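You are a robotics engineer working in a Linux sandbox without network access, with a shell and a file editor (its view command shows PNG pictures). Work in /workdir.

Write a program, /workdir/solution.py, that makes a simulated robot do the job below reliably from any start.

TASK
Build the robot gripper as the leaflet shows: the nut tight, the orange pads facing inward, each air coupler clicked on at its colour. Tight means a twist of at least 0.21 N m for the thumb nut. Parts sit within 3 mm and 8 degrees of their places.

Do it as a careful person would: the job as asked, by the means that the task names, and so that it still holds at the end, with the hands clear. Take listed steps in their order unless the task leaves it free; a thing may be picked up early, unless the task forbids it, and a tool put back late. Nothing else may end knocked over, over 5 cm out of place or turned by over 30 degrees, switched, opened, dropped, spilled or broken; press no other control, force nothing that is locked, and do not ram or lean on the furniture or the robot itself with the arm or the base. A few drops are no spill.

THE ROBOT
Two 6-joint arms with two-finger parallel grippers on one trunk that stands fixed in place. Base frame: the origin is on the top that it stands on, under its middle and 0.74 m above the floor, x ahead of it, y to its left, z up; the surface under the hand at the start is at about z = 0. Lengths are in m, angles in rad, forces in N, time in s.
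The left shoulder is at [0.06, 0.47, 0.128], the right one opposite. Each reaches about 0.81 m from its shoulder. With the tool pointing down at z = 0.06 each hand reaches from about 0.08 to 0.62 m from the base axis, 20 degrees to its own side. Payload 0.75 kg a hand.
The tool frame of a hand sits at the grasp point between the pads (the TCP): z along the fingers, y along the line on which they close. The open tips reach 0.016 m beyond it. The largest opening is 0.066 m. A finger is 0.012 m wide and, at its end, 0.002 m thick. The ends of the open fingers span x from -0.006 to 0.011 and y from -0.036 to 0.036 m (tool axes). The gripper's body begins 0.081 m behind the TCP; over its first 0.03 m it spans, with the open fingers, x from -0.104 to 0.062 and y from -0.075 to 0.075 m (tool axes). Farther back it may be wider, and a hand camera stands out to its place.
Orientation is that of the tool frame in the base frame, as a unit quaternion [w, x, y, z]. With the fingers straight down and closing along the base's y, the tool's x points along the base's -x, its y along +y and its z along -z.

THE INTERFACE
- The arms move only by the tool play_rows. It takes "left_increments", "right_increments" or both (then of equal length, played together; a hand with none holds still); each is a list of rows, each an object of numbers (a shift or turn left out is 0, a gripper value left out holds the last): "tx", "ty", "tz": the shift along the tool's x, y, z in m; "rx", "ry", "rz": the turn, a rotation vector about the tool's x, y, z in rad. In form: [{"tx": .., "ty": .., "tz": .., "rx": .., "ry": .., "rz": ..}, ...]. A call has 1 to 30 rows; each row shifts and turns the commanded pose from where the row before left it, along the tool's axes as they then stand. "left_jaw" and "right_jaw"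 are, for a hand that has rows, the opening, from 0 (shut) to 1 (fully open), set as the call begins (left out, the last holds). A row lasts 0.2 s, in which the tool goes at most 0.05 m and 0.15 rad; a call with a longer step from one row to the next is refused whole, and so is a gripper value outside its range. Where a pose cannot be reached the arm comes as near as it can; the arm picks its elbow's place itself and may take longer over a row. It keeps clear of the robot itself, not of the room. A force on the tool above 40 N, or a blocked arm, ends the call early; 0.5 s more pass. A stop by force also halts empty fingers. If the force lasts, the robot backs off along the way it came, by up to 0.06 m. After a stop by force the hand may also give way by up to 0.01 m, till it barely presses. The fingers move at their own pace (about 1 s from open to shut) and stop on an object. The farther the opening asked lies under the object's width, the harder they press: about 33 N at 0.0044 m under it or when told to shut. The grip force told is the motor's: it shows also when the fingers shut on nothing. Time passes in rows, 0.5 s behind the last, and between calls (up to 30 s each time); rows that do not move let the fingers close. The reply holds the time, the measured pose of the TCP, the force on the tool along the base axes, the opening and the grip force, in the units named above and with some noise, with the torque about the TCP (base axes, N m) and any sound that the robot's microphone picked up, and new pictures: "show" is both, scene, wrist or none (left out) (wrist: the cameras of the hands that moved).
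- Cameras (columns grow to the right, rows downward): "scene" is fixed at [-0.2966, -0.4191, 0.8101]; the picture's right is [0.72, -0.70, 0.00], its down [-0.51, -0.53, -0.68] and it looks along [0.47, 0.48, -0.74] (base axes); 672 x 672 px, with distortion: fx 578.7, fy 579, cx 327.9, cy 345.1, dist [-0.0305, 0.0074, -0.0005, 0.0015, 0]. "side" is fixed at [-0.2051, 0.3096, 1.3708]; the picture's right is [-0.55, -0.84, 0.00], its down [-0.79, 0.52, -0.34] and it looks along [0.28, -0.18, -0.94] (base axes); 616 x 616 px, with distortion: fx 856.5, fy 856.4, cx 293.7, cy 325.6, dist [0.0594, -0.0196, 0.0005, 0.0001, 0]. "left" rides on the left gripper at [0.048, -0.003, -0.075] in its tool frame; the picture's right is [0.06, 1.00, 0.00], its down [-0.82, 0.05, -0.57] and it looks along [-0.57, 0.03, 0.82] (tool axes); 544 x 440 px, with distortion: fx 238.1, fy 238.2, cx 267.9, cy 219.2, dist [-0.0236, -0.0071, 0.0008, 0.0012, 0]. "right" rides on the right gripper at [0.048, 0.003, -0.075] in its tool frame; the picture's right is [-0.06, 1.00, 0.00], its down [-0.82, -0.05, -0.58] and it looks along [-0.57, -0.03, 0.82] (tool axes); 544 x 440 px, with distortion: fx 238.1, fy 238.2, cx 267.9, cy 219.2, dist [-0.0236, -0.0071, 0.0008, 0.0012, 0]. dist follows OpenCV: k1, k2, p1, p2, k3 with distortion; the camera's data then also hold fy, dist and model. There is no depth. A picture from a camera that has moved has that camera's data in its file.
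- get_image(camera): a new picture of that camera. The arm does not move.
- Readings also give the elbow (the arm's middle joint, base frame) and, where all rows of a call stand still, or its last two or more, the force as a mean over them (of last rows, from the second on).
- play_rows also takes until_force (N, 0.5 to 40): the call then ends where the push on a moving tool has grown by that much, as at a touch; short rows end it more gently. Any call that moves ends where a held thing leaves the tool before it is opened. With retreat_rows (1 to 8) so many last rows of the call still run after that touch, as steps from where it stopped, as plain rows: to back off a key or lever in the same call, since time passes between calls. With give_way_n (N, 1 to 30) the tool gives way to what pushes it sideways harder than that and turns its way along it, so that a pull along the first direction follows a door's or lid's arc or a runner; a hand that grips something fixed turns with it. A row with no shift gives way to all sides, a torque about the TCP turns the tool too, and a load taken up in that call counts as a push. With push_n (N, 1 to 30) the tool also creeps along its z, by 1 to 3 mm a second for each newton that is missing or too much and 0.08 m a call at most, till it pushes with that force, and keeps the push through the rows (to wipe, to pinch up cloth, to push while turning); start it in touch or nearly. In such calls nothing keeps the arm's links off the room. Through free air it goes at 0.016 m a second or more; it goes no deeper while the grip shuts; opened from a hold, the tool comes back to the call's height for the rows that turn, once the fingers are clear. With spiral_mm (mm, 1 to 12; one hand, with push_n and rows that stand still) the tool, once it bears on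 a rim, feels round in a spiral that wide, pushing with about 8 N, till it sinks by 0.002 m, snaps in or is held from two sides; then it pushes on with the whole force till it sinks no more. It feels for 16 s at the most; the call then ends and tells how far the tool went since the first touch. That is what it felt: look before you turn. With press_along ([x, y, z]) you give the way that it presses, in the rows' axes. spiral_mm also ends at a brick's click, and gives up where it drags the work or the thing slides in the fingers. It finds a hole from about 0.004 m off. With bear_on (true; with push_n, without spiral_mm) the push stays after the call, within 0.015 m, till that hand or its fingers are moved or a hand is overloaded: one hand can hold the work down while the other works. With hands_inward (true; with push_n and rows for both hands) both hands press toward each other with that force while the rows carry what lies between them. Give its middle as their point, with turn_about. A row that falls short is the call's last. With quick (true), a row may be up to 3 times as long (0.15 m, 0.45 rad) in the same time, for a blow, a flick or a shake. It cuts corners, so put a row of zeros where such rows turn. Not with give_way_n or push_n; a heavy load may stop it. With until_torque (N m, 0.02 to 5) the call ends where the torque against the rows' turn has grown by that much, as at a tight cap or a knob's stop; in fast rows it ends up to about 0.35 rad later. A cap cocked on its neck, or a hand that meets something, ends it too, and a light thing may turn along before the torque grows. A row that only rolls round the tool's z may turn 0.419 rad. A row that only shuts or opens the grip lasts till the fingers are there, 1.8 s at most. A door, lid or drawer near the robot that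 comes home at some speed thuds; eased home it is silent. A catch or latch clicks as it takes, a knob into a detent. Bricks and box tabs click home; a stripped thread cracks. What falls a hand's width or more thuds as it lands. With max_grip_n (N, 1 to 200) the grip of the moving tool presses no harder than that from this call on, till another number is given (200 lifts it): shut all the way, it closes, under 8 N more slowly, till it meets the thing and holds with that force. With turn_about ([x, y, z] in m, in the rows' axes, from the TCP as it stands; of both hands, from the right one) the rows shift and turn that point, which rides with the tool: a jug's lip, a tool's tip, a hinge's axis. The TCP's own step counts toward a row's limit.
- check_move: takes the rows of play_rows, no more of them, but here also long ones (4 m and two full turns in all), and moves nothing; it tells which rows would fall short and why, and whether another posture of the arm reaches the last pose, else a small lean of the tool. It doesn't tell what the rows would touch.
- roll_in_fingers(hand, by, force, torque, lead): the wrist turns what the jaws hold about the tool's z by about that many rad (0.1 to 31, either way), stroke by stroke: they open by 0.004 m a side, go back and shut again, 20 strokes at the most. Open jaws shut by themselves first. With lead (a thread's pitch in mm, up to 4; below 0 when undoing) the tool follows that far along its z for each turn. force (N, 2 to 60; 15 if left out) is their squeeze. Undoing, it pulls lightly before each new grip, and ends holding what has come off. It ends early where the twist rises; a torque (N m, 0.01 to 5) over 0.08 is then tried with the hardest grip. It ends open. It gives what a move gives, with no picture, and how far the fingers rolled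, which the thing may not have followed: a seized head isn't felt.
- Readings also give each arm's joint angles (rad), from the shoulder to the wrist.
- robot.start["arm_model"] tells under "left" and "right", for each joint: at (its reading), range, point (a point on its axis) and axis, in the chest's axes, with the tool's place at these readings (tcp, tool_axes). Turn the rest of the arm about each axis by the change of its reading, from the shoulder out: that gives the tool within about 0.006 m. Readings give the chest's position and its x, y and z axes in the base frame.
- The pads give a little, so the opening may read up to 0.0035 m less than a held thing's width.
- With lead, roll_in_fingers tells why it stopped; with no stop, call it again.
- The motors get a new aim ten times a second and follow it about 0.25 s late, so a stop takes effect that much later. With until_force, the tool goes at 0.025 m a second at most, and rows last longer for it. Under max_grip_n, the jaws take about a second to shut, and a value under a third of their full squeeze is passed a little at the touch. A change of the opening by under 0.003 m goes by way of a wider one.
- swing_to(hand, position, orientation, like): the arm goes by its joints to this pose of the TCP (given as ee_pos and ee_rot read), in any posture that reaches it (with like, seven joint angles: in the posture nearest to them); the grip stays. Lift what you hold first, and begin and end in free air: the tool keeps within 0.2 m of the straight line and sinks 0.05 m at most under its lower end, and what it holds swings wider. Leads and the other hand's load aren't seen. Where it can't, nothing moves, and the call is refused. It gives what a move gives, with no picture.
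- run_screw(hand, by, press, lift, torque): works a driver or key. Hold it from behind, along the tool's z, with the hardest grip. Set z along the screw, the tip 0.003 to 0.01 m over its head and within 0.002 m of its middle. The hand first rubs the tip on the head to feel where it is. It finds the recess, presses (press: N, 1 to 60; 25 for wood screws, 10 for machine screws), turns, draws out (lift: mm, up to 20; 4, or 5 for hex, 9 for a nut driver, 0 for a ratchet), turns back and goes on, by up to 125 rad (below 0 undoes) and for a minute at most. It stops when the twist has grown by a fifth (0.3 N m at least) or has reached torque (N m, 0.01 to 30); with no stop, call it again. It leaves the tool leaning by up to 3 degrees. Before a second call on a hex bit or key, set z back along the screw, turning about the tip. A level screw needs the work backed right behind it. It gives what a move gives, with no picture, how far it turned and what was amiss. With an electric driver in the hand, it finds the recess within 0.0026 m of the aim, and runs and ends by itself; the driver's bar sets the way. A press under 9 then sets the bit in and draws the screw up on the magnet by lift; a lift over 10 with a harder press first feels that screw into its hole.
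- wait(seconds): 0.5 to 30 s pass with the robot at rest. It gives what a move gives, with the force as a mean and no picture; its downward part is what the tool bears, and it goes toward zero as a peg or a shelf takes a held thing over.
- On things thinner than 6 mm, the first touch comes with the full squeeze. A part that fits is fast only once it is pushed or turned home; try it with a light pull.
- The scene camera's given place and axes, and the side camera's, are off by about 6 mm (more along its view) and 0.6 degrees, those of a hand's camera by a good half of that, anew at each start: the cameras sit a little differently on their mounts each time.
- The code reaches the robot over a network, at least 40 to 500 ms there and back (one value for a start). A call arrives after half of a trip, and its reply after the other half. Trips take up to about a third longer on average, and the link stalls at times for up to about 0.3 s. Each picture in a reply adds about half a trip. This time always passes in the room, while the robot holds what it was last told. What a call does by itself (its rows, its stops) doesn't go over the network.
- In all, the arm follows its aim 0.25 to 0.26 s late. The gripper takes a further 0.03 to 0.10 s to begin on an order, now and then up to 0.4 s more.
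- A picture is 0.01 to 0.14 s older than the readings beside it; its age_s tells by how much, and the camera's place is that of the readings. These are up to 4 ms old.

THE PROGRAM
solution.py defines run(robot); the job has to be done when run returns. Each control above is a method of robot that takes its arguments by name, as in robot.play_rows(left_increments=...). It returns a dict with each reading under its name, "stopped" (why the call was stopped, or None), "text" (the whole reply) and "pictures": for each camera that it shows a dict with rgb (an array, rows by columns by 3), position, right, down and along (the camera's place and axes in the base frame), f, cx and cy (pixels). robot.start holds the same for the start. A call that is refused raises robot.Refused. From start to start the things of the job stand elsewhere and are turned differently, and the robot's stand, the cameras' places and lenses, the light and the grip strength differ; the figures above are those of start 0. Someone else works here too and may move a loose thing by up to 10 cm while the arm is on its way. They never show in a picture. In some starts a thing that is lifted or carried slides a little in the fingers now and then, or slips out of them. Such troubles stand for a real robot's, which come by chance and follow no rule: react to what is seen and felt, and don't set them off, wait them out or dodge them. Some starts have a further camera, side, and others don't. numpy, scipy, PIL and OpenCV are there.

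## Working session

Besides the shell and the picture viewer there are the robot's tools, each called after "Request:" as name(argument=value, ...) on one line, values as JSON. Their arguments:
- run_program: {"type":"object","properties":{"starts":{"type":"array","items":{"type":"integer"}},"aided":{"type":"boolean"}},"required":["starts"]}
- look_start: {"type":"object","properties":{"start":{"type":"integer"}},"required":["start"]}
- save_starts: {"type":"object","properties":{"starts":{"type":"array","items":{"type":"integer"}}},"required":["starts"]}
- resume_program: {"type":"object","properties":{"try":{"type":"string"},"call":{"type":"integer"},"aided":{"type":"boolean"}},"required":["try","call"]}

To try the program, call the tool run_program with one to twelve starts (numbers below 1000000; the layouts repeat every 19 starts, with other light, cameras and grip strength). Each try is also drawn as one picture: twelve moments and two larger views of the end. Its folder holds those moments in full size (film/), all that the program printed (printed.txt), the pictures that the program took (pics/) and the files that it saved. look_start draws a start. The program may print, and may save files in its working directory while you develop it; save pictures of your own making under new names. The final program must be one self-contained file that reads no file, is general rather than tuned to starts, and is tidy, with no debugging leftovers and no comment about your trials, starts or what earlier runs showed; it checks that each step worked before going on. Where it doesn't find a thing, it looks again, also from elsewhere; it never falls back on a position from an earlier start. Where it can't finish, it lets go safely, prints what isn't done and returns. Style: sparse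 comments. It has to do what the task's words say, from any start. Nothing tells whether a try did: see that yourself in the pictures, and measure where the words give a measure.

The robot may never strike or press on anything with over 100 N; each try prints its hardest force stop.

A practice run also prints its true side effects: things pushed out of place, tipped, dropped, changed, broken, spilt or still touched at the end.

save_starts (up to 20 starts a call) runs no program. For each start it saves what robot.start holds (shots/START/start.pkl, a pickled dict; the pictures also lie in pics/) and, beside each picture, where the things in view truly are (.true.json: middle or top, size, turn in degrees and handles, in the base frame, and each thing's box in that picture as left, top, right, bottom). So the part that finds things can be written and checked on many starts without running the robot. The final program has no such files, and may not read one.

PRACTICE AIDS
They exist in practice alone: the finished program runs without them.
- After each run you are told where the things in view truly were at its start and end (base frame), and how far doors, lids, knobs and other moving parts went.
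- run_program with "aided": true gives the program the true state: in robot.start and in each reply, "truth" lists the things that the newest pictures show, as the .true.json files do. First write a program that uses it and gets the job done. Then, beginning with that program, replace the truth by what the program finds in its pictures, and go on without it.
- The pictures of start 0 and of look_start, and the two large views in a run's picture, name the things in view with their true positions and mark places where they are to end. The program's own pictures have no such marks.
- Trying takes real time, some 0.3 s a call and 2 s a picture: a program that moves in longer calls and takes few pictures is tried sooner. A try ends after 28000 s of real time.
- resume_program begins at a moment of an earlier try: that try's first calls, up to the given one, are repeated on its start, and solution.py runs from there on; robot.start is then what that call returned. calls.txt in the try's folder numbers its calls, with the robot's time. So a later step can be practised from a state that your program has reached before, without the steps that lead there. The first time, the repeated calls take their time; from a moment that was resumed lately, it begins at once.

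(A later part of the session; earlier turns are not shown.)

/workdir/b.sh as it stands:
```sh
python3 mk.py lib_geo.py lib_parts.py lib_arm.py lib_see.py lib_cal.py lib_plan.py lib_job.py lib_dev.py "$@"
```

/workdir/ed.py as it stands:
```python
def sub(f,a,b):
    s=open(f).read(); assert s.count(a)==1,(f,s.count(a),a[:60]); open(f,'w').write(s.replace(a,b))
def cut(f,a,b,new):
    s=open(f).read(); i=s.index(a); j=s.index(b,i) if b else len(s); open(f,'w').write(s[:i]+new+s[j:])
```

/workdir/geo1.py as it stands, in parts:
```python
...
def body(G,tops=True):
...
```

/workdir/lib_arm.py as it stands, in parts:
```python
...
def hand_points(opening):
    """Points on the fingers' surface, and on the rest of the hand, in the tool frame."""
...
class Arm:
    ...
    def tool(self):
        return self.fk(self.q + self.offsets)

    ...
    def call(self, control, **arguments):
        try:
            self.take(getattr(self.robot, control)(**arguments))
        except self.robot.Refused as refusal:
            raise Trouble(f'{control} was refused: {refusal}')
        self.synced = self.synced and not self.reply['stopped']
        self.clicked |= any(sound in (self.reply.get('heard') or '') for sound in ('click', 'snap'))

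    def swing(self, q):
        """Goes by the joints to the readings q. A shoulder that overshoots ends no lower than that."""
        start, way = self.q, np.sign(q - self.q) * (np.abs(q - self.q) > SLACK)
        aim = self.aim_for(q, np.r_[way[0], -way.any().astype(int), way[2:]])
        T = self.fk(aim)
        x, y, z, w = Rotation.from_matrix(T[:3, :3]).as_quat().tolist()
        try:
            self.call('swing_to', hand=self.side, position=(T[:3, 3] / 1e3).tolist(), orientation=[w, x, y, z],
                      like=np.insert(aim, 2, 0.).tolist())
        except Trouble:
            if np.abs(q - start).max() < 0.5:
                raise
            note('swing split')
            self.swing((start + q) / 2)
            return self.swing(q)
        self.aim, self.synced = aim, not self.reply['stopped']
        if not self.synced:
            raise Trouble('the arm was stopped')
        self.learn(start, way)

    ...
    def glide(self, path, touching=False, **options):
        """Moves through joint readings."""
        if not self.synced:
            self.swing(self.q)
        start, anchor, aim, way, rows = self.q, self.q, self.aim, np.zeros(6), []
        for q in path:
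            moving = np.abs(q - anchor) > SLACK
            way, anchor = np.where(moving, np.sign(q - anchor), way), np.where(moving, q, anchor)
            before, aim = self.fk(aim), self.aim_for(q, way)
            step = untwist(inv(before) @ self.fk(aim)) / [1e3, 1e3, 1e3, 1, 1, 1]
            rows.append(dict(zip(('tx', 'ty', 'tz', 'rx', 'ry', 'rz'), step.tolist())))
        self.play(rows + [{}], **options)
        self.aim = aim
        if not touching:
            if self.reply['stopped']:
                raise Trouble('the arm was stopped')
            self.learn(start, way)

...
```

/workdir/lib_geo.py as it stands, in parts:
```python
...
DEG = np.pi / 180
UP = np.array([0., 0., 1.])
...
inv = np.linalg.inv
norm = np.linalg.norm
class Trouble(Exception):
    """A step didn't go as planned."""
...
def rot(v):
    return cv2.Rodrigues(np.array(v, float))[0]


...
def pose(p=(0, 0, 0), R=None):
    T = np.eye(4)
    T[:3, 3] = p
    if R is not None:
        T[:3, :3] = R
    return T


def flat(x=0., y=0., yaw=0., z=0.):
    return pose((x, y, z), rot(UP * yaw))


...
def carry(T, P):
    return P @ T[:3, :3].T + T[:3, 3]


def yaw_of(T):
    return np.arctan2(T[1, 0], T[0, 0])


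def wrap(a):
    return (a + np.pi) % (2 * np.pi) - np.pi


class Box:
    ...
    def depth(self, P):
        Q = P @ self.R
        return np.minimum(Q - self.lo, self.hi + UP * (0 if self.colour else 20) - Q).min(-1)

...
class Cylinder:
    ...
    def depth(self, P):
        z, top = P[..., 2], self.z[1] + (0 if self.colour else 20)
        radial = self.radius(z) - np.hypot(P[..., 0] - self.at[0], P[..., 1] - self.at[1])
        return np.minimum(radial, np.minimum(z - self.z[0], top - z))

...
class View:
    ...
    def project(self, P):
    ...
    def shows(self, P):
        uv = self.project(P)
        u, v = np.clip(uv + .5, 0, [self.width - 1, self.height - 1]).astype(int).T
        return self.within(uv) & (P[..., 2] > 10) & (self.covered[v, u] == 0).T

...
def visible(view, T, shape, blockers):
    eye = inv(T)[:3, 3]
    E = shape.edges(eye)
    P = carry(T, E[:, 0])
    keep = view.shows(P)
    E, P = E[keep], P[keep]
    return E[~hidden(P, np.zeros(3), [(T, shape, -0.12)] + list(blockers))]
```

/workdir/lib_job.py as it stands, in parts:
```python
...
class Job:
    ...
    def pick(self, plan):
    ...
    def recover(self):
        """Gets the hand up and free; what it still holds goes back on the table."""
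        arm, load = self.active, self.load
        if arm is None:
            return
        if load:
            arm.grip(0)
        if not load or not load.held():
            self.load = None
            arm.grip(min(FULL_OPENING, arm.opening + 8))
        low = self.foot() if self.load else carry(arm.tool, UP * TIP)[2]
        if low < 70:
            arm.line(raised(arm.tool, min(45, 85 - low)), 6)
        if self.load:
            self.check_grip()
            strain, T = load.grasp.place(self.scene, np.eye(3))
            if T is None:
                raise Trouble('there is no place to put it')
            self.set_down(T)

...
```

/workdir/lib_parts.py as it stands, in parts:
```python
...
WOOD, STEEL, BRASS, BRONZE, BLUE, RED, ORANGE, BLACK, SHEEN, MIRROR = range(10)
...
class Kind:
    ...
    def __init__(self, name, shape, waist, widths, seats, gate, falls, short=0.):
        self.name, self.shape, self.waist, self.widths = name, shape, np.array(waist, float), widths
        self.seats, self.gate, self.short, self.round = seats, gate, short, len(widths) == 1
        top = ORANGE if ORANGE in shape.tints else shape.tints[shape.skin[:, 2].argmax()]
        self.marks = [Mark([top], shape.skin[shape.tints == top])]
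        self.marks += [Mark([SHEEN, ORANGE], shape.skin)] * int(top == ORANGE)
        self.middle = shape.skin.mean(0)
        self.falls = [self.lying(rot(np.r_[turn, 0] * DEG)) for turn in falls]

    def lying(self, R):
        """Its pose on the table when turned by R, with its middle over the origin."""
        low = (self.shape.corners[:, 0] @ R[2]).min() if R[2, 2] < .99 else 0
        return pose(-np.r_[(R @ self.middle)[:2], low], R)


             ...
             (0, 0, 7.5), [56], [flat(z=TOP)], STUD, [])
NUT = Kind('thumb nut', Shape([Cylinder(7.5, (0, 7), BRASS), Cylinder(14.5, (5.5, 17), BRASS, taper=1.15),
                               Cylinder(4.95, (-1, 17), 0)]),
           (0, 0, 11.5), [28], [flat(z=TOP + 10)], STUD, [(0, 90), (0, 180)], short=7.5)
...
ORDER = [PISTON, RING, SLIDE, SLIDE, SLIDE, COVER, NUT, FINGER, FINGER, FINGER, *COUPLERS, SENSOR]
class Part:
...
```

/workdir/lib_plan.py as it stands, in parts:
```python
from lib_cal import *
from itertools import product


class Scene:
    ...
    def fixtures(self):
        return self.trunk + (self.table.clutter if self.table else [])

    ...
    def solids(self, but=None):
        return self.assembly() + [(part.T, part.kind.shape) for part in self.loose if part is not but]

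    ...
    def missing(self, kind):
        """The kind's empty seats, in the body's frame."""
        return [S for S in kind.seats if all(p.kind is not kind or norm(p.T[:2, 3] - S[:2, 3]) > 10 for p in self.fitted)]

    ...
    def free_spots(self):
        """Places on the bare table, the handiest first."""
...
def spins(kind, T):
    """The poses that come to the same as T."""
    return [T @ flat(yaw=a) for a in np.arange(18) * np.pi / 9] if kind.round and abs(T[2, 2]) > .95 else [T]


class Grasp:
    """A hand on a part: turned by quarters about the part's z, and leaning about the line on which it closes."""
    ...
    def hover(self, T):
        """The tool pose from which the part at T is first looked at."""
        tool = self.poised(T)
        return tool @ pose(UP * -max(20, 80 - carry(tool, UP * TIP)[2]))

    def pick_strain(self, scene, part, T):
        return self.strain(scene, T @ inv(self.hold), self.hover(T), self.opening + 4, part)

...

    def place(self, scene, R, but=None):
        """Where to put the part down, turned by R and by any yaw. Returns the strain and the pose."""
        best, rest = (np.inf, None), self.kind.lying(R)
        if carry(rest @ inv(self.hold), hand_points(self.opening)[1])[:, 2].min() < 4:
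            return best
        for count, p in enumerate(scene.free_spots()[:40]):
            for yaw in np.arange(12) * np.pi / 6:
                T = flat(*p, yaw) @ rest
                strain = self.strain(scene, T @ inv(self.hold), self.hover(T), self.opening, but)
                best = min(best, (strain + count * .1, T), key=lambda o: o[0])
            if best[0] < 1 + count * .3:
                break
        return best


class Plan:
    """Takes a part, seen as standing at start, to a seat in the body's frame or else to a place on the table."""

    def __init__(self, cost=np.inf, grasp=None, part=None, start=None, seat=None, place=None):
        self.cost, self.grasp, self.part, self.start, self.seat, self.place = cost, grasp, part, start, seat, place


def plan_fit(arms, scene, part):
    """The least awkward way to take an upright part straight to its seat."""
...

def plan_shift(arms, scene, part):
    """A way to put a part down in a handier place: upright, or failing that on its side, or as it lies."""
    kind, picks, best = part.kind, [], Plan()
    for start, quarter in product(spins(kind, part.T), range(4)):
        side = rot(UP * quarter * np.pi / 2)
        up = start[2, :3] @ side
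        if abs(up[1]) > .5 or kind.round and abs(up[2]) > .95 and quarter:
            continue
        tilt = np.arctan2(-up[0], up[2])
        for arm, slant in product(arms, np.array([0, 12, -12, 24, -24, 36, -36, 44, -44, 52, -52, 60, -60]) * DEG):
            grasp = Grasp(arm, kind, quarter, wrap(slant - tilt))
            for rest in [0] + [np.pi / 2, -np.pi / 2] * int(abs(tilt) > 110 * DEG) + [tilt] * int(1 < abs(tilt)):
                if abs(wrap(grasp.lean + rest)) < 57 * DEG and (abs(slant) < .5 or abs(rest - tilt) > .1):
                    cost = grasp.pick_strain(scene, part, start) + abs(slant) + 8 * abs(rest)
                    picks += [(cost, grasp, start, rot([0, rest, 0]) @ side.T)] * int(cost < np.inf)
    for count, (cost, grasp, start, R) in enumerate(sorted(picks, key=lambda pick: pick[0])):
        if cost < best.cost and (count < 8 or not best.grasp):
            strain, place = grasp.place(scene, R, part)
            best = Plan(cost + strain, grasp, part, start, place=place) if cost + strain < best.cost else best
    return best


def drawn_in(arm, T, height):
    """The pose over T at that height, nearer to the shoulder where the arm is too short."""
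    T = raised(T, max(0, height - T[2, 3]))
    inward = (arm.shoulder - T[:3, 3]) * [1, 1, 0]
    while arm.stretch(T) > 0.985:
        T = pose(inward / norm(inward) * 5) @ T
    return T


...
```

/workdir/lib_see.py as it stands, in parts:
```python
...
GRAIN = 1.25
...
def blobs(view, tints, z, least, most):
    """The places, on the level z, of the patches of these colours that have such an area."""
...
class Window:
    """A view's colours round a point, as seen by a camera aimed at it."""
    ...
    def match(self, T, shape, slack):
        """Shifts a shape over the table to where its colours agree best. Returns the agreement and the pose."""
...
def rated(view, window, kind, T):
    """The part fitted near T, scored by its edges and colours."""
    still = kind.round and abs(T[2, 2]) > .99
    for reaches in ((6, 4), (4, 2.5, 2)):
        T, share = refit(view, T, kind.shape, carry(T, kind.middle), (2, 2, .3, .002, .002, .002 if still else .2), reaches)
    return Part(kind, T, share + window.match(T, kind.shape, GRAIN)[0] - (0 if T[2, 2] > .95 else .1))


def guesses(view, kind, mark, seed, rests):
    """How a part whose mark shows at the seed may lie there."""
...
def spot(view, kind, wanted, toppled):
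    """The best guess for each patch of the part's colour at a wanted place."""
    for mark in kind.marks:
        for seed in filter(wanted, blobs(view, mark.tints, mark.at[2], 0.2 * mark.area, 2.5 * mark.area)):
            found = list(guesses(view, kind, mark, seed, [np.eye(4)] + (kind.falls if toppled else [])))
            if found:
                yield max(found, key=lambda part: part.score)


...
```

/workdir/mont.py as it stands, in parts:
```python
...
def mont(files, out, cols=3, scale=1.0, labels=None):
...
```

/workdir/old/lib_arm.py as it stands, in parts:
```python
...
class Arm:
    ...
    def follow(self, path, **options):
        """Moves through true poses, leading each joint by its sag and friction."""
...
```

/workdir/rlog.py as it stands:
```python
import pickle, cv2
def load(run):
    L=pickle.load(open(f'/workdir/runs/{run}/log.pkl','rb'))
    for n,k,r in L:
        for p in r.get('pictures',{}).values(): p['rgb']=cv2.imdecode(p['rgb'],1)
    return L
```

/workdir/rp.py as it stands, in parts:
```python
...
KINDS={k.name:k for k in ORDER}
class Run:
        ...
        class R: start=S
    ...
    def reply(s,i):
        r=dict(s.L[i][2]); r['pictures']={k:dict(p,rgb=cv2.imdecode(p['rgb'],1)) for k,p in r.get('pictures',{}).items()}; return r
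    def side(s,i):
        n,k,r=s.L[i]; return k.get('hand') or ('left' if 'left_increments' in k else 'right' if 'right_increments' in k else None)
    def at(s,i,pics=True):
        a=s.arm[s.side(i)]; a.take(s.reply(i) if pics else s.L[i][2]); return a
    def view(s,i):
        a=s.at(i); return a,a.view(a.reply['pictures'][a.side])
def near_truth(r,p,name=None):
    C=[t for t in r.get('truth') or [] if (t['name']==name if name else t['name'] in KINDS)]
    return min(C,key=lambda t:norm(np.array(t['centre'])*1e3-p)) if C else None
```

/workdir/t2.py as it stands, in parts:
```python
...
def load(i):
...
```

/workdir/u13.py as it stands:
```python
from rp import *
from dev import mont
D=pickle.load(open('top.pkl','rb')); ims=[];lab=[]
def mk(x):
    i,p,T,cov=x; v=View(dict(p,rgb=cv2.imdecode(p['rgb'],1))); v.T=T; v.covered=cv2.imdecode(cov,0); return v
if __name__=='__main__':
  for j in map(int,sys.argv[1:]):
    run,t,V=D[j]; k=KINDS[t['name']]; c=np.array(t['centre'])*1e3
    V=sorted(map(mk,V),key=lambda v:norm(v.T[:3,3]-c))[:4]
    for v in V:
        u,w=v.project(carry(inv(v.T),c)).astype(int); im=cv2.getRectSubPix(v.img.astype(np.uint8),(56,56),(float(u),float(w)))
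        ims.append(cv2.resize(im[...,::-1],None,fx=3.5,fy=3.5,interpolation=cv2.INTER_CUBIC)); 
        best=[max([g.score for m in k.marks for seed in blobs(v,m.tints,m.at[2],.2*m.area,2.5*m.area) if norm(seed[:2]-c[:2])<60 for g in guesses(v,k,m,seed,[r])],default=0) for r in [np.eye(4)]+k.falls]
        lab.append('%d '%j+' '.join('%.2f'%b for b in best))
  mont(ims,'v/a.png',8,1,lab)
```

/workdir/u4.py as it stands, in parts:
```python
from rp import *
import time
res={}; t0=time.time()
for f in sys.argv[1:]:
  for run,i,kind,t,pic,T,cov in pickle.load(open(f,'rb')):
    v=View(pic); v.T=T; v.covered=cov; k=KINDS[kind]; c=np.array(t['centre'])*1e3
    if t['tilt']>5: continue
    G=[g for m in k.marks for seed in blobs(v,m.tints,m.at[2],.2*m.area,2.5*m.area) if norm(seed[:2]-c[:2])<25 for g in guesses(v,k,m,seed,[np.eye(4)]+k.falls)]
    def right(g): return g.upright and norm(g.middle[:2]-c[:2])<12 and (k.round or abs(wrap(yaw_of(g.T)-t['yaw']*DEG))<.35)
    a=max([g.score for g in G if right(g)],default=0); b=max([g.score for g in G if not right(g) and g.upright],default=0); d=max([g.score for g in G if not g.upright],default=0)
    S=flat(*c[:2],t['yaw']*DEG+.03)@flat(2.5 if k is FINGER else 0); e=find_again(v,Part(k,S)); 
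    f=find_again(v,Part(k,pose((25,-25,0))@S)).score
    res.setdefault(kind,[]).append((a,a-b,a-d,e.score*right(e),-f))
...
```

```bash
cd /workdir && cat > p2.py <<'E'
from ed import *
sub('lib_arm.py',"""        self.synced = self.synced and not self.reply['stopped']
""","""        self.synced = self.synced and not self.reply['stopped'] and not any('out of reach' in key for key in self.reply)
""")
sub('lib_arm.py',"""            if self.reply['stopped']:
                raise Trouble('the arm was stopped')
            self.learn""","""            if not self.synced:
                raise Trouble('the arm was stopped')
            self.learn""")
E
python3 p2.py; sh b.sh; cat > w3.py <<'E'
"""toppled parts at random places: moves needed"""
import sys; a=sys.argv[1:]; sys.argv=sys.argv[:1]
from t2 import *
import collections
rng=np.random.default_rng(int(a[0])); res=collections.defaultdict(list)
for n in range(int(a[1])):
    i=rng.integers(19); job,scene=load(i); job.scene=scene
    k=rng.integers(13); kind=ORDER[k]
    if not kind.falls: continue
    for other in ORDER[:k]:
        p=[p for p in scene.loose if p.kind is other][0]; scene.loose.remove(p); scene.fitted.append(Part(other,scene.missing(other)[0]))
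    ps=[p for p in scene.loose if p.kind is kind]
    old=ps[0]; scene.loose.remove(old); j=rng.integers(len(kind.falls))
    for _ in range(200):
        u=rng.uniform(); xy=old.middle[:2]*u+scene.body[:2,3]*(1-u)+rng.normal(0,35,2)
        T=flat(*xy,rng.uniform(0,7))@kind.falls[j]; P=carry(T,kind.shape.skin[::9])
        if all(s.depth(carry(inv(S),P)).max()<-1 for S,s in scene.solids()+scene.fixtures()): break
    part=Part(kind,T); out=''; t0=time.process_time()
    for m in range(5):
        scene.loose.append(part)
        plan=plan_fit(job.arms,scene,part) if part.upright else Plan()
        if plan.grasp: out+='F'; break
        plan=plan_shift(job.arms,scene,part); scene.loose.remove(part)
        if not plan.grasp: out+='X'; break
        part=Part(kind,plan.place); out+='%d,'%round(np.arccos(plan.place[2,2].clip(-1,1))/DEG)
    gap=norm(xy-scene.body[:2,3])
    res[kind.name,round(np.arccos(kind.falls[j][2,2].clip(-1,1))/DEG)].append(out+('(L%d %d,%d d%d)'%(i,*xy,gap) if 'F' not in out else '')+('[%ds]'%(time.process_time()-t0) if time.process_time()-t0>20 else ''))
for k,v in sorted(res.items()): print(k,dict(collections.Counter(v)))
E
(python3 w3.py 1 110 > o1.txt & python3 w3.py 2 110 > o2.txt; wait); cat o1.txt o2.txt | sort | cut -c1-260
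```

```text
('blue air coupler', 180) {'90,0,F': 2}
('blue air coupler', 180) {'90,0,F': 3, '90,90,90,90,90,(L14 306,-245 d165)': 1, '90,90,90,90,90,(L2 192,-156 d214)': 1}
('blue air coupler', 90) {'0,F': 1, 'X(L9 225,27 d81)': 1}
('blue air coupler', 90) {'0,F': 5, '90,90,90,90,90,(L0 169,-83 d83)': 1, '90,0,F': 1}
('bronze ring', 90) {'0,F': 4}
('bronze ring', 90) {'90,90,90,90,90,(L2 272,77 d135)': 1, '0,F': 3, '90,0,F': 1, 'X(L3 94,71 d142)': 1, 'X(L1 200,5 d93)': 1}
('gripper finger', 105) {'0,F': 1, '105,105,105,105,105,(L12 232,-65 d122)': 1, '105,0,F': 3, '105,105,0,F': 2}
('gripper finger', 105) {'X(L15 348,-105 d109)': 1, '105,105,0,F': 1, 'X(L6 329,-64 d95)': 1, '105,0,F': 1, '0,F': 1, '105,105,105,105,105,(L11 256,-101 d104)': 1}
('gripper finger', 180) {'90,90,0,F': 2, '90,0,F': 4, '90,90,90,90,90,(L2 283,-152 d250)': 1}
('gripper finger', 180) {'90,90,90,90,90,(L4 274,-17 d139)': 1, '90,90,90,90,90,(L12 307,-132 d80)': 1, '90,90,90,90,90,(L2 240,-145 d221)': 1, '90,0,F': 2, '90,90,90,90,90,(L12 197,-162 d184)': 1}
('gripper finger', 82) {'0,F': 6, '82,0,F': 2}
('gripper finger', 82) {'82,82,82,82,82,(L3 298,12 d137)': 1, '0,F': 1, '82,82,82,0,F': 1}
('gripper finger', 90) {'90,90,90,90,90,(L17 330,-5 d112)': 1, '0,F': 7, '90,0,F': 3, '90,90,90,90,90,(L10 261,8 d97)': 1, '90,90,0,F': 1}
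('gripper finger', 90) {'X(L8 110,18 d126)': 1, '90,90,0,F': 1, '0,F': 6, 'X(L15 270,-176 d82)': 1, 'X(L8 46,78 d212)': 1, '90,90,90,90,90,(L3 380,-217 d268)': 1, '90,90,90,90,90,(L4 213,-82 d155)': 1}
('jaw sensor', 180) {'90,0,F': 2, '90,90,90,90,90,(L14 363,-180 d89)': 1, '90,90,0,F': 1, '90,90,90,90,90,(L7 151,-98 d110)': 1}
('jaw sensor', 180) {'90,0,F': 5, '90,90,90,90,90,(L14 350,-245 d155)': 1, '90,90,90,90,90,(L7 159,-91 d99)': 1}
('jaw sensor', 90) {'0,F': 3, '90,0,F': 1}
('jaw sensor', 90) {'90,0,F': 1, '90,90,90,90,90,(L10 323,-87 d91)': 1, '0,F': 1}
('jaw slide', 110) {'110,110,110,110,110,(L0 95,61 d81)': 1, '110,110,110,110,110,(L17 234,53 d88)': 1, '110,110,110,110,110,(L16 203,267 d292)': 1, '110,110,110,110,110,(L10 264,6 d95)': 1, '110,110,110,110,110,(L12 257,96 d190)': 1}
('jaw slide', 110) {'X(L18 282,-93 d87)': 1, '110,110,110,110,110,(L17 445,50 d238)': 1, '110,110,110,110,110,(L3 381,123 d268)': 1, '110,110,110,110,110,(L17 330,46 d135)': 1, '110,110,110,110,110,(L16 213,81 d107)': 1, '110,110,110,110,110,(L8 250,227 d326)'
('jaw slide', 145) {'90,0,F': 4, '90,90,90,90,90,(L17 244,91 d127)': 1, '90,90,90,0,F': 1}
('jaw slide', 145) {'90,90,90,90,90,(L12 156,76 d244)': 1, '90,90,90,90,90,(L15 232,0 d100)': 1, '90,0,F': 1, '90,90,90,0,F': 1, 'X(L4 226,9 d85)': 1}
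('jaw slide', 90) {'0,F': 9, '90,90,90,90,90,(L5 351,128 d164)': 1, '90,90,90,90,90,(L5 343,137 d161)': 1, '90,0,F': 4, '90,90,90,90,90,(L5 197,145 d88)': 1}
('jaw slide', 90) {'90,90,90,90,90,(L15 294,-14 d103)': 1, '0,F': 8, 'X(L0 234,-28 d91)': 1, '90,90,0,F': 3, 'X(L1 373,65 d100)': 1, '90,90,90,90,90,(L2 194,-95 d157)': 1, '90,90,90,0,F': 1, '90,90,90,90,90,(L17 221,66 d100)': 1, '90,0,F': 1}
('piston', 122) {'90,90,0,F': 1, 'X(L7 177,20 d92)': 1}
('piston', 122) {'90,90,90,0,F': 1, '90,90,0,F': 1, '90,0,F': 1, '90,90,90,90,0,(L6 193,116 d145)': 1}
('piston', 180) {'X(L11 299,-27 d116)': 1, 'X(L12 292,-2 d89)': 1, 'X(L3 159,132 d180)': 1, 'X(L6 168,95 d157)': 1}
('piston', 90) {'0,F': 2, '90,90,0,F': 1}
('piston', 90) {'0,F': 3}
('red air coupler', 180) {'90,90,90,0,F': 1, '90,0,F': 3, '90,90,0,F': 1}
('red air coupler', 180) {'90,90,90,90,90,(L14 336,-192 d106)': 1, '90,90,90,90,90,(L9 264,-238 d314)': 1}
('red air coupler', 90) {'90,90,90,90,90,(L10 318,-125 d128)': 1, '90,90,90,90,90,(L12 305,-151 d97)': 1, '90,90,0,F': 1}
('red air coupler', 90) {'90,90,90,90,90,(L14 281,-195 d135)': 1, '0,F': 1}
('thumb nut', 180) {'180,90,90,90,90,(L8 131,-24 d79)': 1, '90,90,90,90,90,(L7 221,88 d132)': 1, '90,90,90,90,0,(L14 313,264 d359)': 1}
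('thumb nut', 180) {'90,90,0,F': 1, '90,0,F': 1}
('thumb nut', 90) {'0,F': 2, '90,90,90,0,F': 1, '90,0,F': 1}
('thumb nut', 90) {'0,F': 4}
```

```bash
cd /workdir && cat > p3.py <<'E'
from ed import *
cut('lib_plan.py','def plan_shift','def drawn_in','''def moves(arms, kind, T, gain):
    """Grasps of a part at T that can put it down more upright by that gain: handicap, grasp, start and new rest."""
    for start, quarter in product(spins(kind, T), range(0, 4, 1 + kind.round)):
        up = start[2, :3] @ rot(UP * quarter * np.pi / 2)
        for arm, slant in product(arms, SLANTS if abs(up[1]) < .5 else []):
            grasp = Grasp(arm, kind, quarter, wrap(slant - np.arctan2(-up[0], up[2])))
            for rest in kind.rests:
                _, sideways, rise = (rest @ inv(grasp.hold))[2, :3]
                better = rest[2, 2] - start[2, 2]
                if abs(sideways) < .1 and rise < -.54 and better > gain and (better > .1 or abs(slant) < .5):
                    yield abs(slant) + 12 * (1 - rest[2, 2]), grasp, start, rest


def plan_shift(arms, scene, part):
    """A way to put a part down in a handier place: upright, or else so that it can be righted from there."""
    def picks(T, gain):
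        return [(handicap + grasp.pick_strain(scene, part, start), grasp, start, rest)
                for handicap, grasp, start, rest in moves(arms, part.kind, T, gain)]

    def onward(T):
        return 0 if T[2, 2] > .95 else min([pick[0] for pick in picks(T, .2)], default=np.inf)

    best = Plan()
    for count, (cost, grasp, start, rest) in enumerate(sorted(picks(part.T, -.1), key=lambda pick: pick[0])[:24]):
        if cost < best.cost and (count < 8 or not best.grasp):
            strain, place = grasp.place(scene, rest, part, onward)
            best = Plan(cost + strain, grasp, part, start, place=place) if cost + strain < best.cost else best
    return best


''')
cut('lib_plan.py','    def place(self','class Plan','''    def place(self, scene, rest, but=None, onward=lambda T: 0):
        """Where to put the part down in that rest, with the strain of that and of what is to follow."""
        best = (np.inf, None)
        if carry(rest @ inv(self.hold), hand_points(self.opening)[1])[:, 2].min() < 4:
            return best
        for count, p in enumerate(scene.free_spots()[:60]):
            for yaw in np.arange(12) * np.pi / 6:
                T = flat(*p, yaw) @ rest
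                strain = self.strain(scene, T @ inv(self.hold), self.hover(T), self.opening, but) + count * .1
                if strain < best[0]:
                    best = min(best, (strain + onward(T), T), key=lambda o: o[0])
            if best[0] < 1 + count * (.3 if rest[2, 2] > .95 else 2):
                break
        return best


''')
sub('lib_plan.py',"from itertools import product\n","from itertools import product\nSLANTS = np.array([0, 12, -12, 24, -24, 36, -36, 44, -44, 52, -52, 60, -60]) * DEG\n")
sub('lib_parts.py',"self.falls = [self.lying(rot(np.r_[turn, 0] * DEG)) for turn in falls]","self.rests = [np.eye(4)] + [self.lying(rot(np.r_[turn, 0] * DEG)) for turn in falls]")
sub('lib_parts.py',"low = (self.shape.corners[:, 0] @ R[2]).min() if R[2, 2] < .99 else 0\n        return pose(-np.r_[(R @ self.middle)[:2], low], R)","return pose(-np.r_[(R @ self.middle)[:2], (self.shape.corners[:, 0] @ R[2]).min()], R)")
sub('lib_see.py',"[np.eye(4)] + (kind.falls if toppled else [])","kind.rests if toppled else kind.rests[:1]")
sub('lib_job.py',"load.grasp.place(self.scene, np.eye(3))","load.grasp.place(self.scene, np.eye(4))")
E
python3 p3.py; sh b.sh; sed -i 's/kind\.falls/kind.rests[1:]/g' w3.py; sed -i 's/\[np.eye(4)\]+k.falls/k.rests/g' u13.py u4.py; (timeout 560 python3 w3.py 1 110 > o1.txt & timeout 560 python3 w3.py 2 110 > o2.txt; wait); cat o1.txt o2.txt | sort | cut -c1-200
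```

```text
('blue air coupler', 180) {'90,0,F': 5}
('blue air coupler', 180) {'90,90,0,F': 2}
('blue air coupler', 90) {'0,F': 1, 'X(L9 225,27 d81)': 1}
('blue air coupler', 90) {'0,F': 5, '90,0,F': 2}
('bronze ring', 90) {'0,F': 4}
('bronze ring', 90) {'90,0,F': 2, '0,F': 3, 'X(L3 94,71 d142)': 1, 'X(L1 200,5 d93)': 1}
('gripper finger', 105) {'0,F': 1, '105,0,F': 6}
('gripper finger', 105) {'X(L15 348,-105 d109)': 1, '105,0,F': 3, 'X(L6 329,-64 d95)': 1, '0,F': 1}
('gripper finger', 180) {'90,0,F': 5, '180,90,0,F[44s]': 1, '180,90,0,F': 1}
('gripper finger', 180) {'90,0,F': 6}
('gripper finger', 82) {'0,F': 6, '82,0,F': 2}
('gripper finger', 82) {'82,0,F': 2, '0,F': 1}
('gripper finger', 90) {'90,0,F': 6, '0,F': 7}
('gripper finger', 90) {'X(L8 110,18 d126)': 1, '90,0,F': 3, '0,F': 6, 'X(L15 270,-176 d82)': 1, 'X(L8 46,78 d212)': 1}
('jaw sensor', 180) {'90,0,F': 4, 'X(L13 386,-215 d254)': 1}
('jaw sensor', 180) {'90,0,F': 7}
('jaw sensor', 90) {'0,F': 3, '90,0,F': 1}
('jaw sensor', 90) {'90,0,F': 2, '0,F': 1}
('jaw slide', 110) {'90,0,F': 5}
('jaw slide', 110) {'X(L18 282,-93 d87)': 1, '90,0,F': 5}
('jaw slide', 145) {'90,0,F': 3, '90,90,0,F': 1, 'X(L4 226,9 d85)': 1}
('jaw slide', 145) {'90,0,F': 6}
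('jaw slide', 90) {'0,F': 9, '90,0,F': 6, '90,90,0,F': 1}
('jaw slide', 90) {'90,0,F': 8, '0,F': 8, 'X(L0 234,-28 d91)': 1, 'X(L1 373,65 d100)': 1}
('piston', 122) {'90,0,F': 1, 'X(L7 177,20 d92)': 1}
('piston', 122) {'90,0,F': 4}
('piston', 180) {'X(L11 299,-27 d116)': 1, 'X(L12 292,-2 d89)': 1, 'X(L3 159,132 d180)': 1, 'X(L6 168,95 d157)': 1}
('piston', 90) {'0,F': 2, '90,0,F': 1}
('piston', 90) {'0,F': 3}
('red air coupler', 180) {'90,0,F': 2}
('red air coupler', 180) {'90,0,F': 3, '90,90,0,F': 2}
('red air coupler', 90) {'90,0,F': 1, '0,F': 1}
('red air coupler', 90) {'90,0,F': 3}
('thumb nut', 180) {'180,90,90,0,F[337s]': 1, '90,90,0,F': 1, '90,0,F': 1}
('thumb nut', 180) {'90,90,0,F': 1, '90,0,F': 1}
('thumb nut', 90) {'0,F': 2, '90,90,0,F': 1, '90,0,F': 1}
('thumb nut', 90) {'0,F': 4}
```

```bash
cd /workdir && grep -n "nut" runs/014_start22/notes.txt | cut -c1-170 | head -20; grep -A4 "PART thumb" runs/014_start23/notes.txt | cut -c1-150 | head -8; cat > w4.py <<'E'
from rp import *
from dev import mont
ims=[];lab=[]
for a in sys.argv[1:]:
    run,name,idx=a.split(':'); R=Run(run)
    for i in map(int,idx.split(',')):
        arm=R.at(i); v=arm.view(arm.reply); t=near_truth(arm.reply,arm.tool[:3,3],[k for k in KINDS if name in k][0]); c=np.array(t['centre'])*1e3
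        P=carry(inv(v.T),c); u,w=v.project(P); h=int(50*238/P[2]); im=cv2.getRectSubPix(arm.reply['pictures'][arm.side]['rgb'],(h,h),(float(u),float(w)))
        ims.append(cv2.resize(im[...,::-1],(300,300),interpolation=cv2.INTER_CUBIC)); lab.append('%s %d t%d'%(run[9:],i,t['tilt']))
mont(ims,'v/a.png',5,1,lab)
E
```

```text
32:62 STOCK 16 False cover(273,77)1.79 slide(306,254)1.79 piston(106,318)1.77 sensor(425,-196)1.76 nut(321,-93)1.75 finger(348,-254)1.74 ring(146,94)1.68 slide(372,-30)1.
56:110 STOCK 16 False piston(106,318)1.80 cover(274,77)1.79 slide(306,254)1.78 nut(322,-93)1.75 finger(348,-254)1.74 slide(371,-30)1.69 blue(260,-149)1.68 ring(147,94)1.6
81:162 STOCK 16 True cover(274,77)1.80 slide(306,254)1.78 nut(322,-94)1.78 piston(106,318)1.77 finger(348,-254)1.73 ring(146,94)1.70 finger(359,-171)1.69 blue(259,-148)1.
102:203 STOCK 16 True cover(274,77)1.79 nut(322,-94)1.78 piston(106,318)1.77 finger(348,-254)1.72 slide(215,239)1.70 finger(359,-171)1.70 ring(147,94)1.69 blue(259,-148)1
126:253 STOCK 16 True nut(322,-93)1.79 cover(274,77)1.79 piston(106,318)1.78 slide(222,277)1.76 finger(348,-253)1.73 finger(359,-172)1.71 ring(146,94)1.68 blue(259,-149)1
128:256 STOCK 1 False slide(334,-37,t90)1.68 nut(323,-93)1.62
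136:284 STOCK 1 False nut(323,-93)1.87
159:327 STOCK 16 False cover(274,76)1.79 piston(106,318)1.77 slide(221,277)1.75 nut(122,-154)1.74 finger(348,-254)1.73 finger(359,-172)1.71 slide(250,-223)1.70 ring(147,9
160:331 STOCK 1 False nut(122,-154)1.65
165:339 DROP thumb nut [ 155.88 -251.48  145.98] None nut(152,-275,9 y-66 t180)
183:375 STOCK 16 False piston(106,318)1.79 cover(273,76)1.78 slide(221,277)1.74 finger(348,-254)1.73 finger(359,-171)1.72 slide(249,-223)1.69 blue(259,-148)1.68 ring(146,
184:375 ERECTED thumb nut
297:542 PART thumb nut right 0.10 0.00 False 942.50
298:547 STOCK 1 False nut(153,-276)1.61
314:579 TROUBLE the nut is not between the fingers None
335:630 TROUBLE the nut is not between the fingers None
356:676 TROUBLE the nut is not between the fingers None
377:723 TROUBLE the nut is not between the fingers None
398:766 TROUBLE the nut is not between the fingers None
419:810 TROUBLE the nut is not between the fingers None
379 PART thumb nut left 0.10 0.00 False 648.80
383 STOCK 1 True nut(222,188)1.75
384   seen 1.75 [0.33 0.63 0.13] 0.59 [-0.14 -0.15 -1.15 -0.   -0.    0.  ]
387   grip 26.50 [-0.08 -0.21 -0.57]
387   held 0.61 px 0.00 [ 0.4  4.  -1.4] t0 26.50
```

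```bash
cd /workdir && python3 w4.py 014_start22:nut:284,285,331,332,547,548 014_start23:nut:383,384,387 014_start22:nut:551
```

```text
(no output)
```

View /workdir/v/a.png

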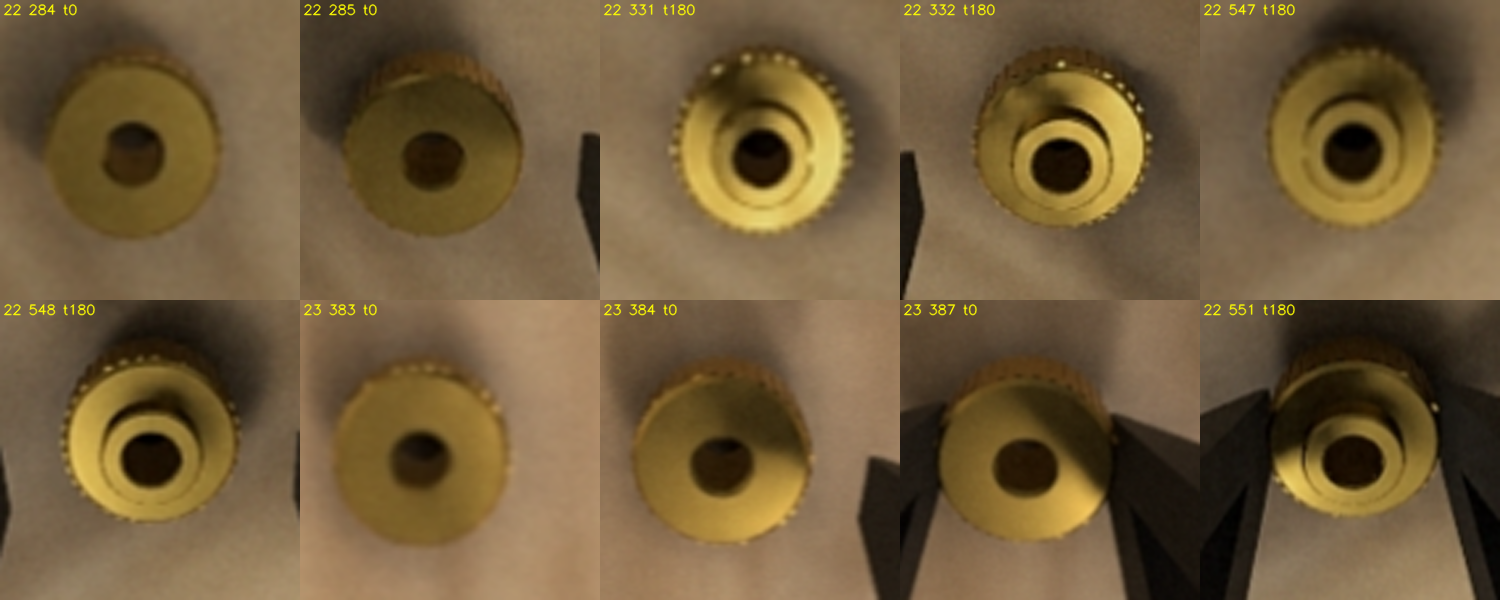

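```bash
cd /workdir && cat > p4.py <<'E'
from ed import *
sub('lib_parts.py',"""Cylinder(7.5, (0, 7), BRASS), Cylinder(14.5, (5.5, 17), BRASS, taper=1.15),
                               Cylinder(4.95, (-1, 17), 0)]""","""Cylinder(7.5, (0, 7), BRASS), Cylinder(13.35, (5.5, 8), BRASS),
                               Cylinder(14.5, (6.3, 17), BRASS, taper=1.15), Cylinder(4.95, (-1, 17), 0)]""")
E
python3 p4.py; sh b.sh; cat > w5.py <<'E'
"""collect hypotheses with per-view features, for toppled and upright survey cases"""
from rp import *
from u13 import mk,D
import glob,os,time
def feats(view,kind,T):
    w=Window(view,carry(T,kind.middle),60); p=rated(view,w,kind,w.match(T,kind.shape,3)[1])
    col=w.match(p.T,kind.shape,GRAIN)[0]; share=p.score-col+(0 if p.T[2,2]>.95 else .1)
    n=len(visible(view,inv(view.T)@p.T,kind.shape,[])); c=carry(inv(view.T),p.middle)
    return dict(col=col,share=share,n=n,mid=p.middle,range=norm(c),shown=view.shows(carry(inv(view.T)@p.T,kind.shape.skin[::5])).mean(),T=p.T)
def same(a,b):
    return norm(a.middle-b.middle)<6 and norm(a.T[:3,2]-b.T[:3,2])<.35 and (a.kind.round or norm(a.T[:3,0]-b.T[:3,0])<.35)
def case(run,t,V):
    k=KINDS[t['name']]; c=np.array(t['centre'])*1e3
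    V=sorted(V,key=lambda v:norm(v.T[:3,3]-c)); V=[v for v in V if v.shows(carry(inv(v.T),c)[None])[0]][:6]
    G=[g for v in V for m in k.marks for seed in blobs(v,m.tints,m.at[2],.2*m.area,2.5*m.area) if norm(seed[:2]-c[:2])<50 for g in guesses(v,k,m,seed,k.rests)]
    H=[]
    for g in sorted(G,key=lambda g:-g.score):
        if g.score>.9 and norm(g.middle[:2]-c[:2])<35 and not any(same(g,h) for h in H) and len(H)<14: H.append(g)
    return run,t,[(h.T,h.score,[feats(v,k,h.T) for v in V]) for h in H]
out=[]
if sys.argv[1]=='top':
    for run,t,V in D: out.append(case(run,t,list(map(mk,V))))
else:
    for run in sys.argv[2:]:
        R=Run(run); idx=[int(n.split()[0]) for n in R.notes if ' SURVEY ' in n][:16]
        V=[R.arm[R.side(i)].view(R.reply(i)) for i in idx]; seen={}
        for i in idx:
            for t in R.L[i][2].get('truth') or []:
                if t['name'] in KINDS: seen[t['name'],tuple(np.round(t['centre'],2))]=t
        for t in seen.values(): out.append(case(run,t,V))
pickle.dump(out,open('hyp_%s.pkl'%sys.argv[1],'wb')); print(len(out))
E
time (python3 w5.py top & python3 w5.py up 014_start19 014_start21 014_start23 014_start25 014_start28 013_start12 013_start5 ; wait); python3 -c "
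import pickle
D=pickle.load(open('top.pkl','rb')); print(D[0][1])"
```

```text
28
91
{'name': 'jaw slide', 'centre': [0.471, -0.069, 0.01], 'size': [0.036, 0.02, 0.026], 'yaw': 159.0, 'tilt': 90, 'foot_top_z': [0.0, 0.02]}
real	5m52.870s
user	7m36.806s
sys	0m1.427s
```

```bash
cd /workdir && cat > w6.py <<'E'
from rp import *
def tilt(T): return np.arccos(T[2,2].clip(-1,1))/DEG
def centre(k,T):
    P=k.shape.corners[:,0]; return carry(T,(P.min(0)+P.max(0))/2)
def sc(k,T,F,K=4,ev=1,spread=0,pen=.1,base=.4,cw=1):
    F=[f for f in F if f['shown']>.7][:K]
    if not F: return 0
    N=len(k.shape.corners)*.55
    m=np.mean([f['mid'] for f in F],0)
    return np.mean([cw*f['col']+(base+(f['share']-base)*f['n']/N if ev else f['share'])-spread*norm(f['mid']-m) for f in F])-(pen if T[2,2]<.95 else 0)
if __name__=='__main__':
  for j,(run,t,H) in enumerate(pickle.load(open('hyp_top.pkl','rb'))):
    k=KINDS[t['name']]; c=np.array(t['centre'])*1e3
    S=sorted([(sc(k,T,F,ev=0,pen=0),s,T) for T,s,F in H],key=lambda x:-x[0])[:3]
    print(j,k.name[-6:],'t%d y%d z%d |'%(t['tilt'],t['yaw'],c[2]),' | '.join('%.2f(%.2f) t%d d%d x%d z%d'%(m,s,round(tilt(T)),norm(centre(k,T)-c),yaw_of(T)/DEG,np.arctan2(T[1,2],T[0,2])/DEG) for m,s,T in S))
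E
python3 w6.py
```

```text
0  slide t90 y159 z10 | 1.60(1.63) t90 d1 x157 z-112 | 1.27(1.30) t90 d13 x158 z68 | 1.25(1.42) t90 d11 x-21 z68
1 sensor t90 y-2 z6 | 1.56(1.64) t90 d7 x88 z-91 | 0.68(1.46) t0 d17 x0 z87 | 0.63(1.43) t0 d22 x0 z96
2 finger t82 y-120 z11 | 1.40(1.33) t82 d4 x-116 z62 | 1.21(1.31) t82 d4 x57 z-122 | 1.01(1.19) t105 d5 x58 z-121
3  slide t90 y131 z10 | 1.57(1.83) t0 d26 x127 z162 | 1.52(1.65) t90 d7 x131 z-138 | 1.31(1.64) t0 d26 x-52 z105
4 sensor t90 y-119 z6 | 1.48(1.42) t90 d2 x149 z-30 | 0.60(1.49) t0 d19 x0 z-104 | 0.45(1.31) t0 d18 x0 z20
5  slide t106 y58 z9 | 1.53(1.52) t90 d1 x56 z146 | 1.31(1.36) t90 d11 x138 z-105 | 1.25(1.30) t145 d3 x-128 z-128
6 mb nut t180 y-63 z9 | 1.68(1.74) t0 d2 x0 z-86 | 1.63(1.56) t180 d2 x-179 z-99 | 1.21(1.14) t90 d6 x79 z80
7 mb nut t180 y-66 z9 | 1.59(1.64) t0 d1 x0 z116 | 1.57(1.50) t180 d2 x179 z71 | 1.12(1.21) t90 d7 x130 z-50
8 sensor t90 y82 z6 | 1.34(1.34) t90 d8 x166 z167 | 1.31(1.24) t90 d7 x-8 z171 | 0.62(0.99) t180 d14 x179 z-134
9 finger t82 y13 z11 | 1.45(1.43) t82 d5 x14 z-165 | 1.23(1.28) t90 d6 x-68 z-158 | 1.21(1.18) t82 d5 x-168 z11
10 sensor t90 y-125 z6 | 1.50(1.54) t90 d6 x146 z-33 | 0.69(1.62) t0 d15 x0 z143 | 0.55(1.41) t0 d19 x0 z100
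11 finger t82 y34 z11 | 1.61(1.60) t82 d3 x35 z-145 | 1.36(1.61) t82 d4 x-146 z33 | 1.14(1.21) t105 d5 x35 z-144
12 finger t105 y-150 z11 | 1.52(1.57) t105 d1 x-149 z30 | 1.08(1.25) t82 d2 x-149 z30 | 1.08(1.25) t82 d2 x30 z-149
13 sensor t90 y31 z6 | 1.52(1.42) t90 d0 x117 z117 | 0.61(1.35) t0 d36 x0 z64 | 0.56(1.32) t0 d22 x0 z-37
14 sensor t90 y24 z6 | 1.54(1.51) t90 d1 x-76 z112 | 0.78(1.48) t0 d23 x0 z109 | 0.57(1.32) t180 d22 x-179 z-162
15 sensor t90 y-177 z6 | 1.54(1.57) t90 d2 x-88 z93 | 0.69(1.38) t0 d17 x0 z157 | 0.66(1.35) t0 d23 x0 z-40
16 finger t82 y-89 z11 | 1.64(1.62) t82 d1 x-88 z92 | 1.44(1.48) t82 d1 x92 z-88 | 1.19(1.17) t105 d0 x-88 z91
17 finger t82 y-80 z11 | 1.63(1.64) t82 d0 x-79 z101 | 1.45(1.53) t82 d1 x102 z-78 | 1.18(1.19) t105 d3 x-79 z100
18 finger t82 y-70 z11 | 1.63(1.65) t82 d0 x-70 z109 | 1.46(1.61) t82 d1 x111 z-69 | 1.23(1.27) t105 d3 x-70 z109
19 finger t105 y-180 z11 | 1.60(1.51) t105 d1 x-179 z0 | 1.15(1.09) t82 d1 x-1 z179 | 1.14(1.19) t82 d4 x-179 z0
20 finger t82 y89 z11 | 1.65(1.64) t82 d2 x89 z-90 | 1.53(1.53) t82 d6 x-90 z89 | 1.28(1.32) t105 d1 x89 z-90
21 finger t82 y164 z11 | 1.60(1.51) t82 d2 x164 z-15 | 1.26(1.30) t82 d0 x-15 z164 | 1.12(1.13) t90 d4 x-116 z-26
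22 finger t105 y99 z11 | 1.57(1.60) t105 d3 x99 z-80 | 1.13(1.01) t82 d2 x-81 z98 | 1.12(1.14) t82 d1 x98 z-81
23 finger t82 y32 z11 | 1.41(1.46) t82 d2 x32 z-147 | 1.09(1.00) t82 d5 x-150 z29 | 0.97(1.08) t90 d3 x-50 z-140
24 finger t90 y-179 z10 | 1.53(1.50) t90 d3 x-178 z91 | 1.21(1.26) t82 d2 x-87 z92 | 1.18(1.15) t82 d1 x93 z-86
25 finger t82 y140 z11 | 1.60(1.46) t82 d5 x141 z-38 | 1.60(1.56) t82 d0 x141 z-38 | 1.36(1.42) t82 d2 x-39 z141
26 sensor t90 y38 z6 | 1.47(1.46) t90 d6 x127 z127 | 0.62(1.41) t0 d24 x0 z-21 | 0.51(0.99) t180 d26 x-179 z-171
27 sensor t90 y41 z6 | 1.44(1.52) t90 d6 x132 z132 | 0.55(1.51) t0 d22 x0 z63 | 0.44(0.94) t180 d16 x179 z-148
```

```bash
cd /workdir && cat > w7.py <<'E'
from w6 import *
import collections
def right(k,t,T):
    c=np.array(t['centre'])*1e3
    if abs(tilt(T)-t['tilt'])>18 or norm(centre(k,T)-c)>9: return False
    if k.round: return True
    return abs(wrap(yaw_of(T)-t['yaw']*DEG))<.4
C=pickle.load(open('hyp_top.pkl','rb'))+pickle.load(open('hyp_up.pkl','rb'))
for kw in [dict(ev=0,pen=0),dict(ev=0,pen=0,K=3),dict(ev=0,pen=0,K=6),dict(ev=1,pen=0),dict(ev=0,pen=0,spread=.03),dict(ev=1,pen=0,spread=.03)]:
    M=collections.defaultdict(list)
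    for run,t,H in C:
        k=KINDS[t['name']]; c=np.array(t['centre'])*1e3
        S=[(sc(k,T,F,**kw),right(k,t,T)) for T,s,F in H if norm(centre(k,T)-c)<20]
        a=max([s for s,r in S if r],default=0); b=max([s for s,r in S if not r],default=0)
        M[k.name.split()[-1][:4]+('T' if t['tilt']>5 else '')].append((a,a-b))
    print(kw); print('  ',' '.join('%s %.2f/%.2f'%(k,*np.min(v,0)) for k,v in sorted(M.items())))
E
python3 w7.py
```

```text
{'ev': 0, 'pen': 0}
   coup 0.00/-1.66 cove 1.66/1.66 fing 1.28/0.20 fingT 1.40/0.13 nut 1.55/0.09 nutT 1.57/-0.04 pist 1.47/0.05 ring 1.36/0.16 sens 1.60/1.34 sensT 1.34/0.71 slid 1.35/0.12 slidT 1.52/0.22
{'ev': 0, 'pen': 0, 'K': 3}
   coup 0.00/-1.66 cove 1.65/1.65 fing 1.40/0.26 fingT 1.42/0.16 nut 1.56/0.07 nutT 1.57/-0.04 pist 1.50/0.06 ring 1.36/0.11 sens 1.56/1.48 sensT 1.33/0.67 slid 1.42/0.10 slidT 1.49/0.19
{'ev': 0, 'pen': 0, 'K': 6}
   coup 0.00/-1.64 cove 1.61/1.61 fing 1.31/0.19 fingT 1.40/0.16 nut 1.57/0.07 nutT 1.57/-0.04 pist 1.46/0.06 ring 1.36/0.24 sens 1.63/1.35 sensT 1.34/0.71 slid 1.24/0.12 slidT 1.49/0.19
{'ev': 1, 'pen': 0}
   coup 0.00/-1.90 cove 1.80/1.80 fing 1.33/0.23 fingT 1.43/0.17 nut 1.55/-0.03 nutT 1.68/0.09 pist 1.54/0.11 ring 1.49/0.23 sens 1.87/1.61 sensT 1.46/0.95 slid 1.44/0.19 slidT 1.54/0.23
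{'ev': 0, 'pen': 0, 'spread': 0.03}
   coup 0.00/-1.64 cove 1.63/1.63 fing 1.24/0.23 fingT 1.36/0.14 nut 1.53/0.14 nutT 1.55/-0.02 pist 1.45/0.13 ring 1.32/0.24 sens 1.58/1.44 sensT 1.26/0.73 slid 1.31/0.14 slidT 1.50/0.27
{'ev': 1, 'pen': 0, 'spread': 0.03}
   coup 0.00/-1.88 cove 1.77/1.77 fing 1.30/0.26 fingT 1.40/0.17 nut 1.53/0.02 nutT 1.66/0.11 pist 1.52/0.18 ring 1.45/0.31 sens 1.82/1.71 sensT 1.38/0.96 slid 1.40/0.20 slidT 1.51/0.28
```

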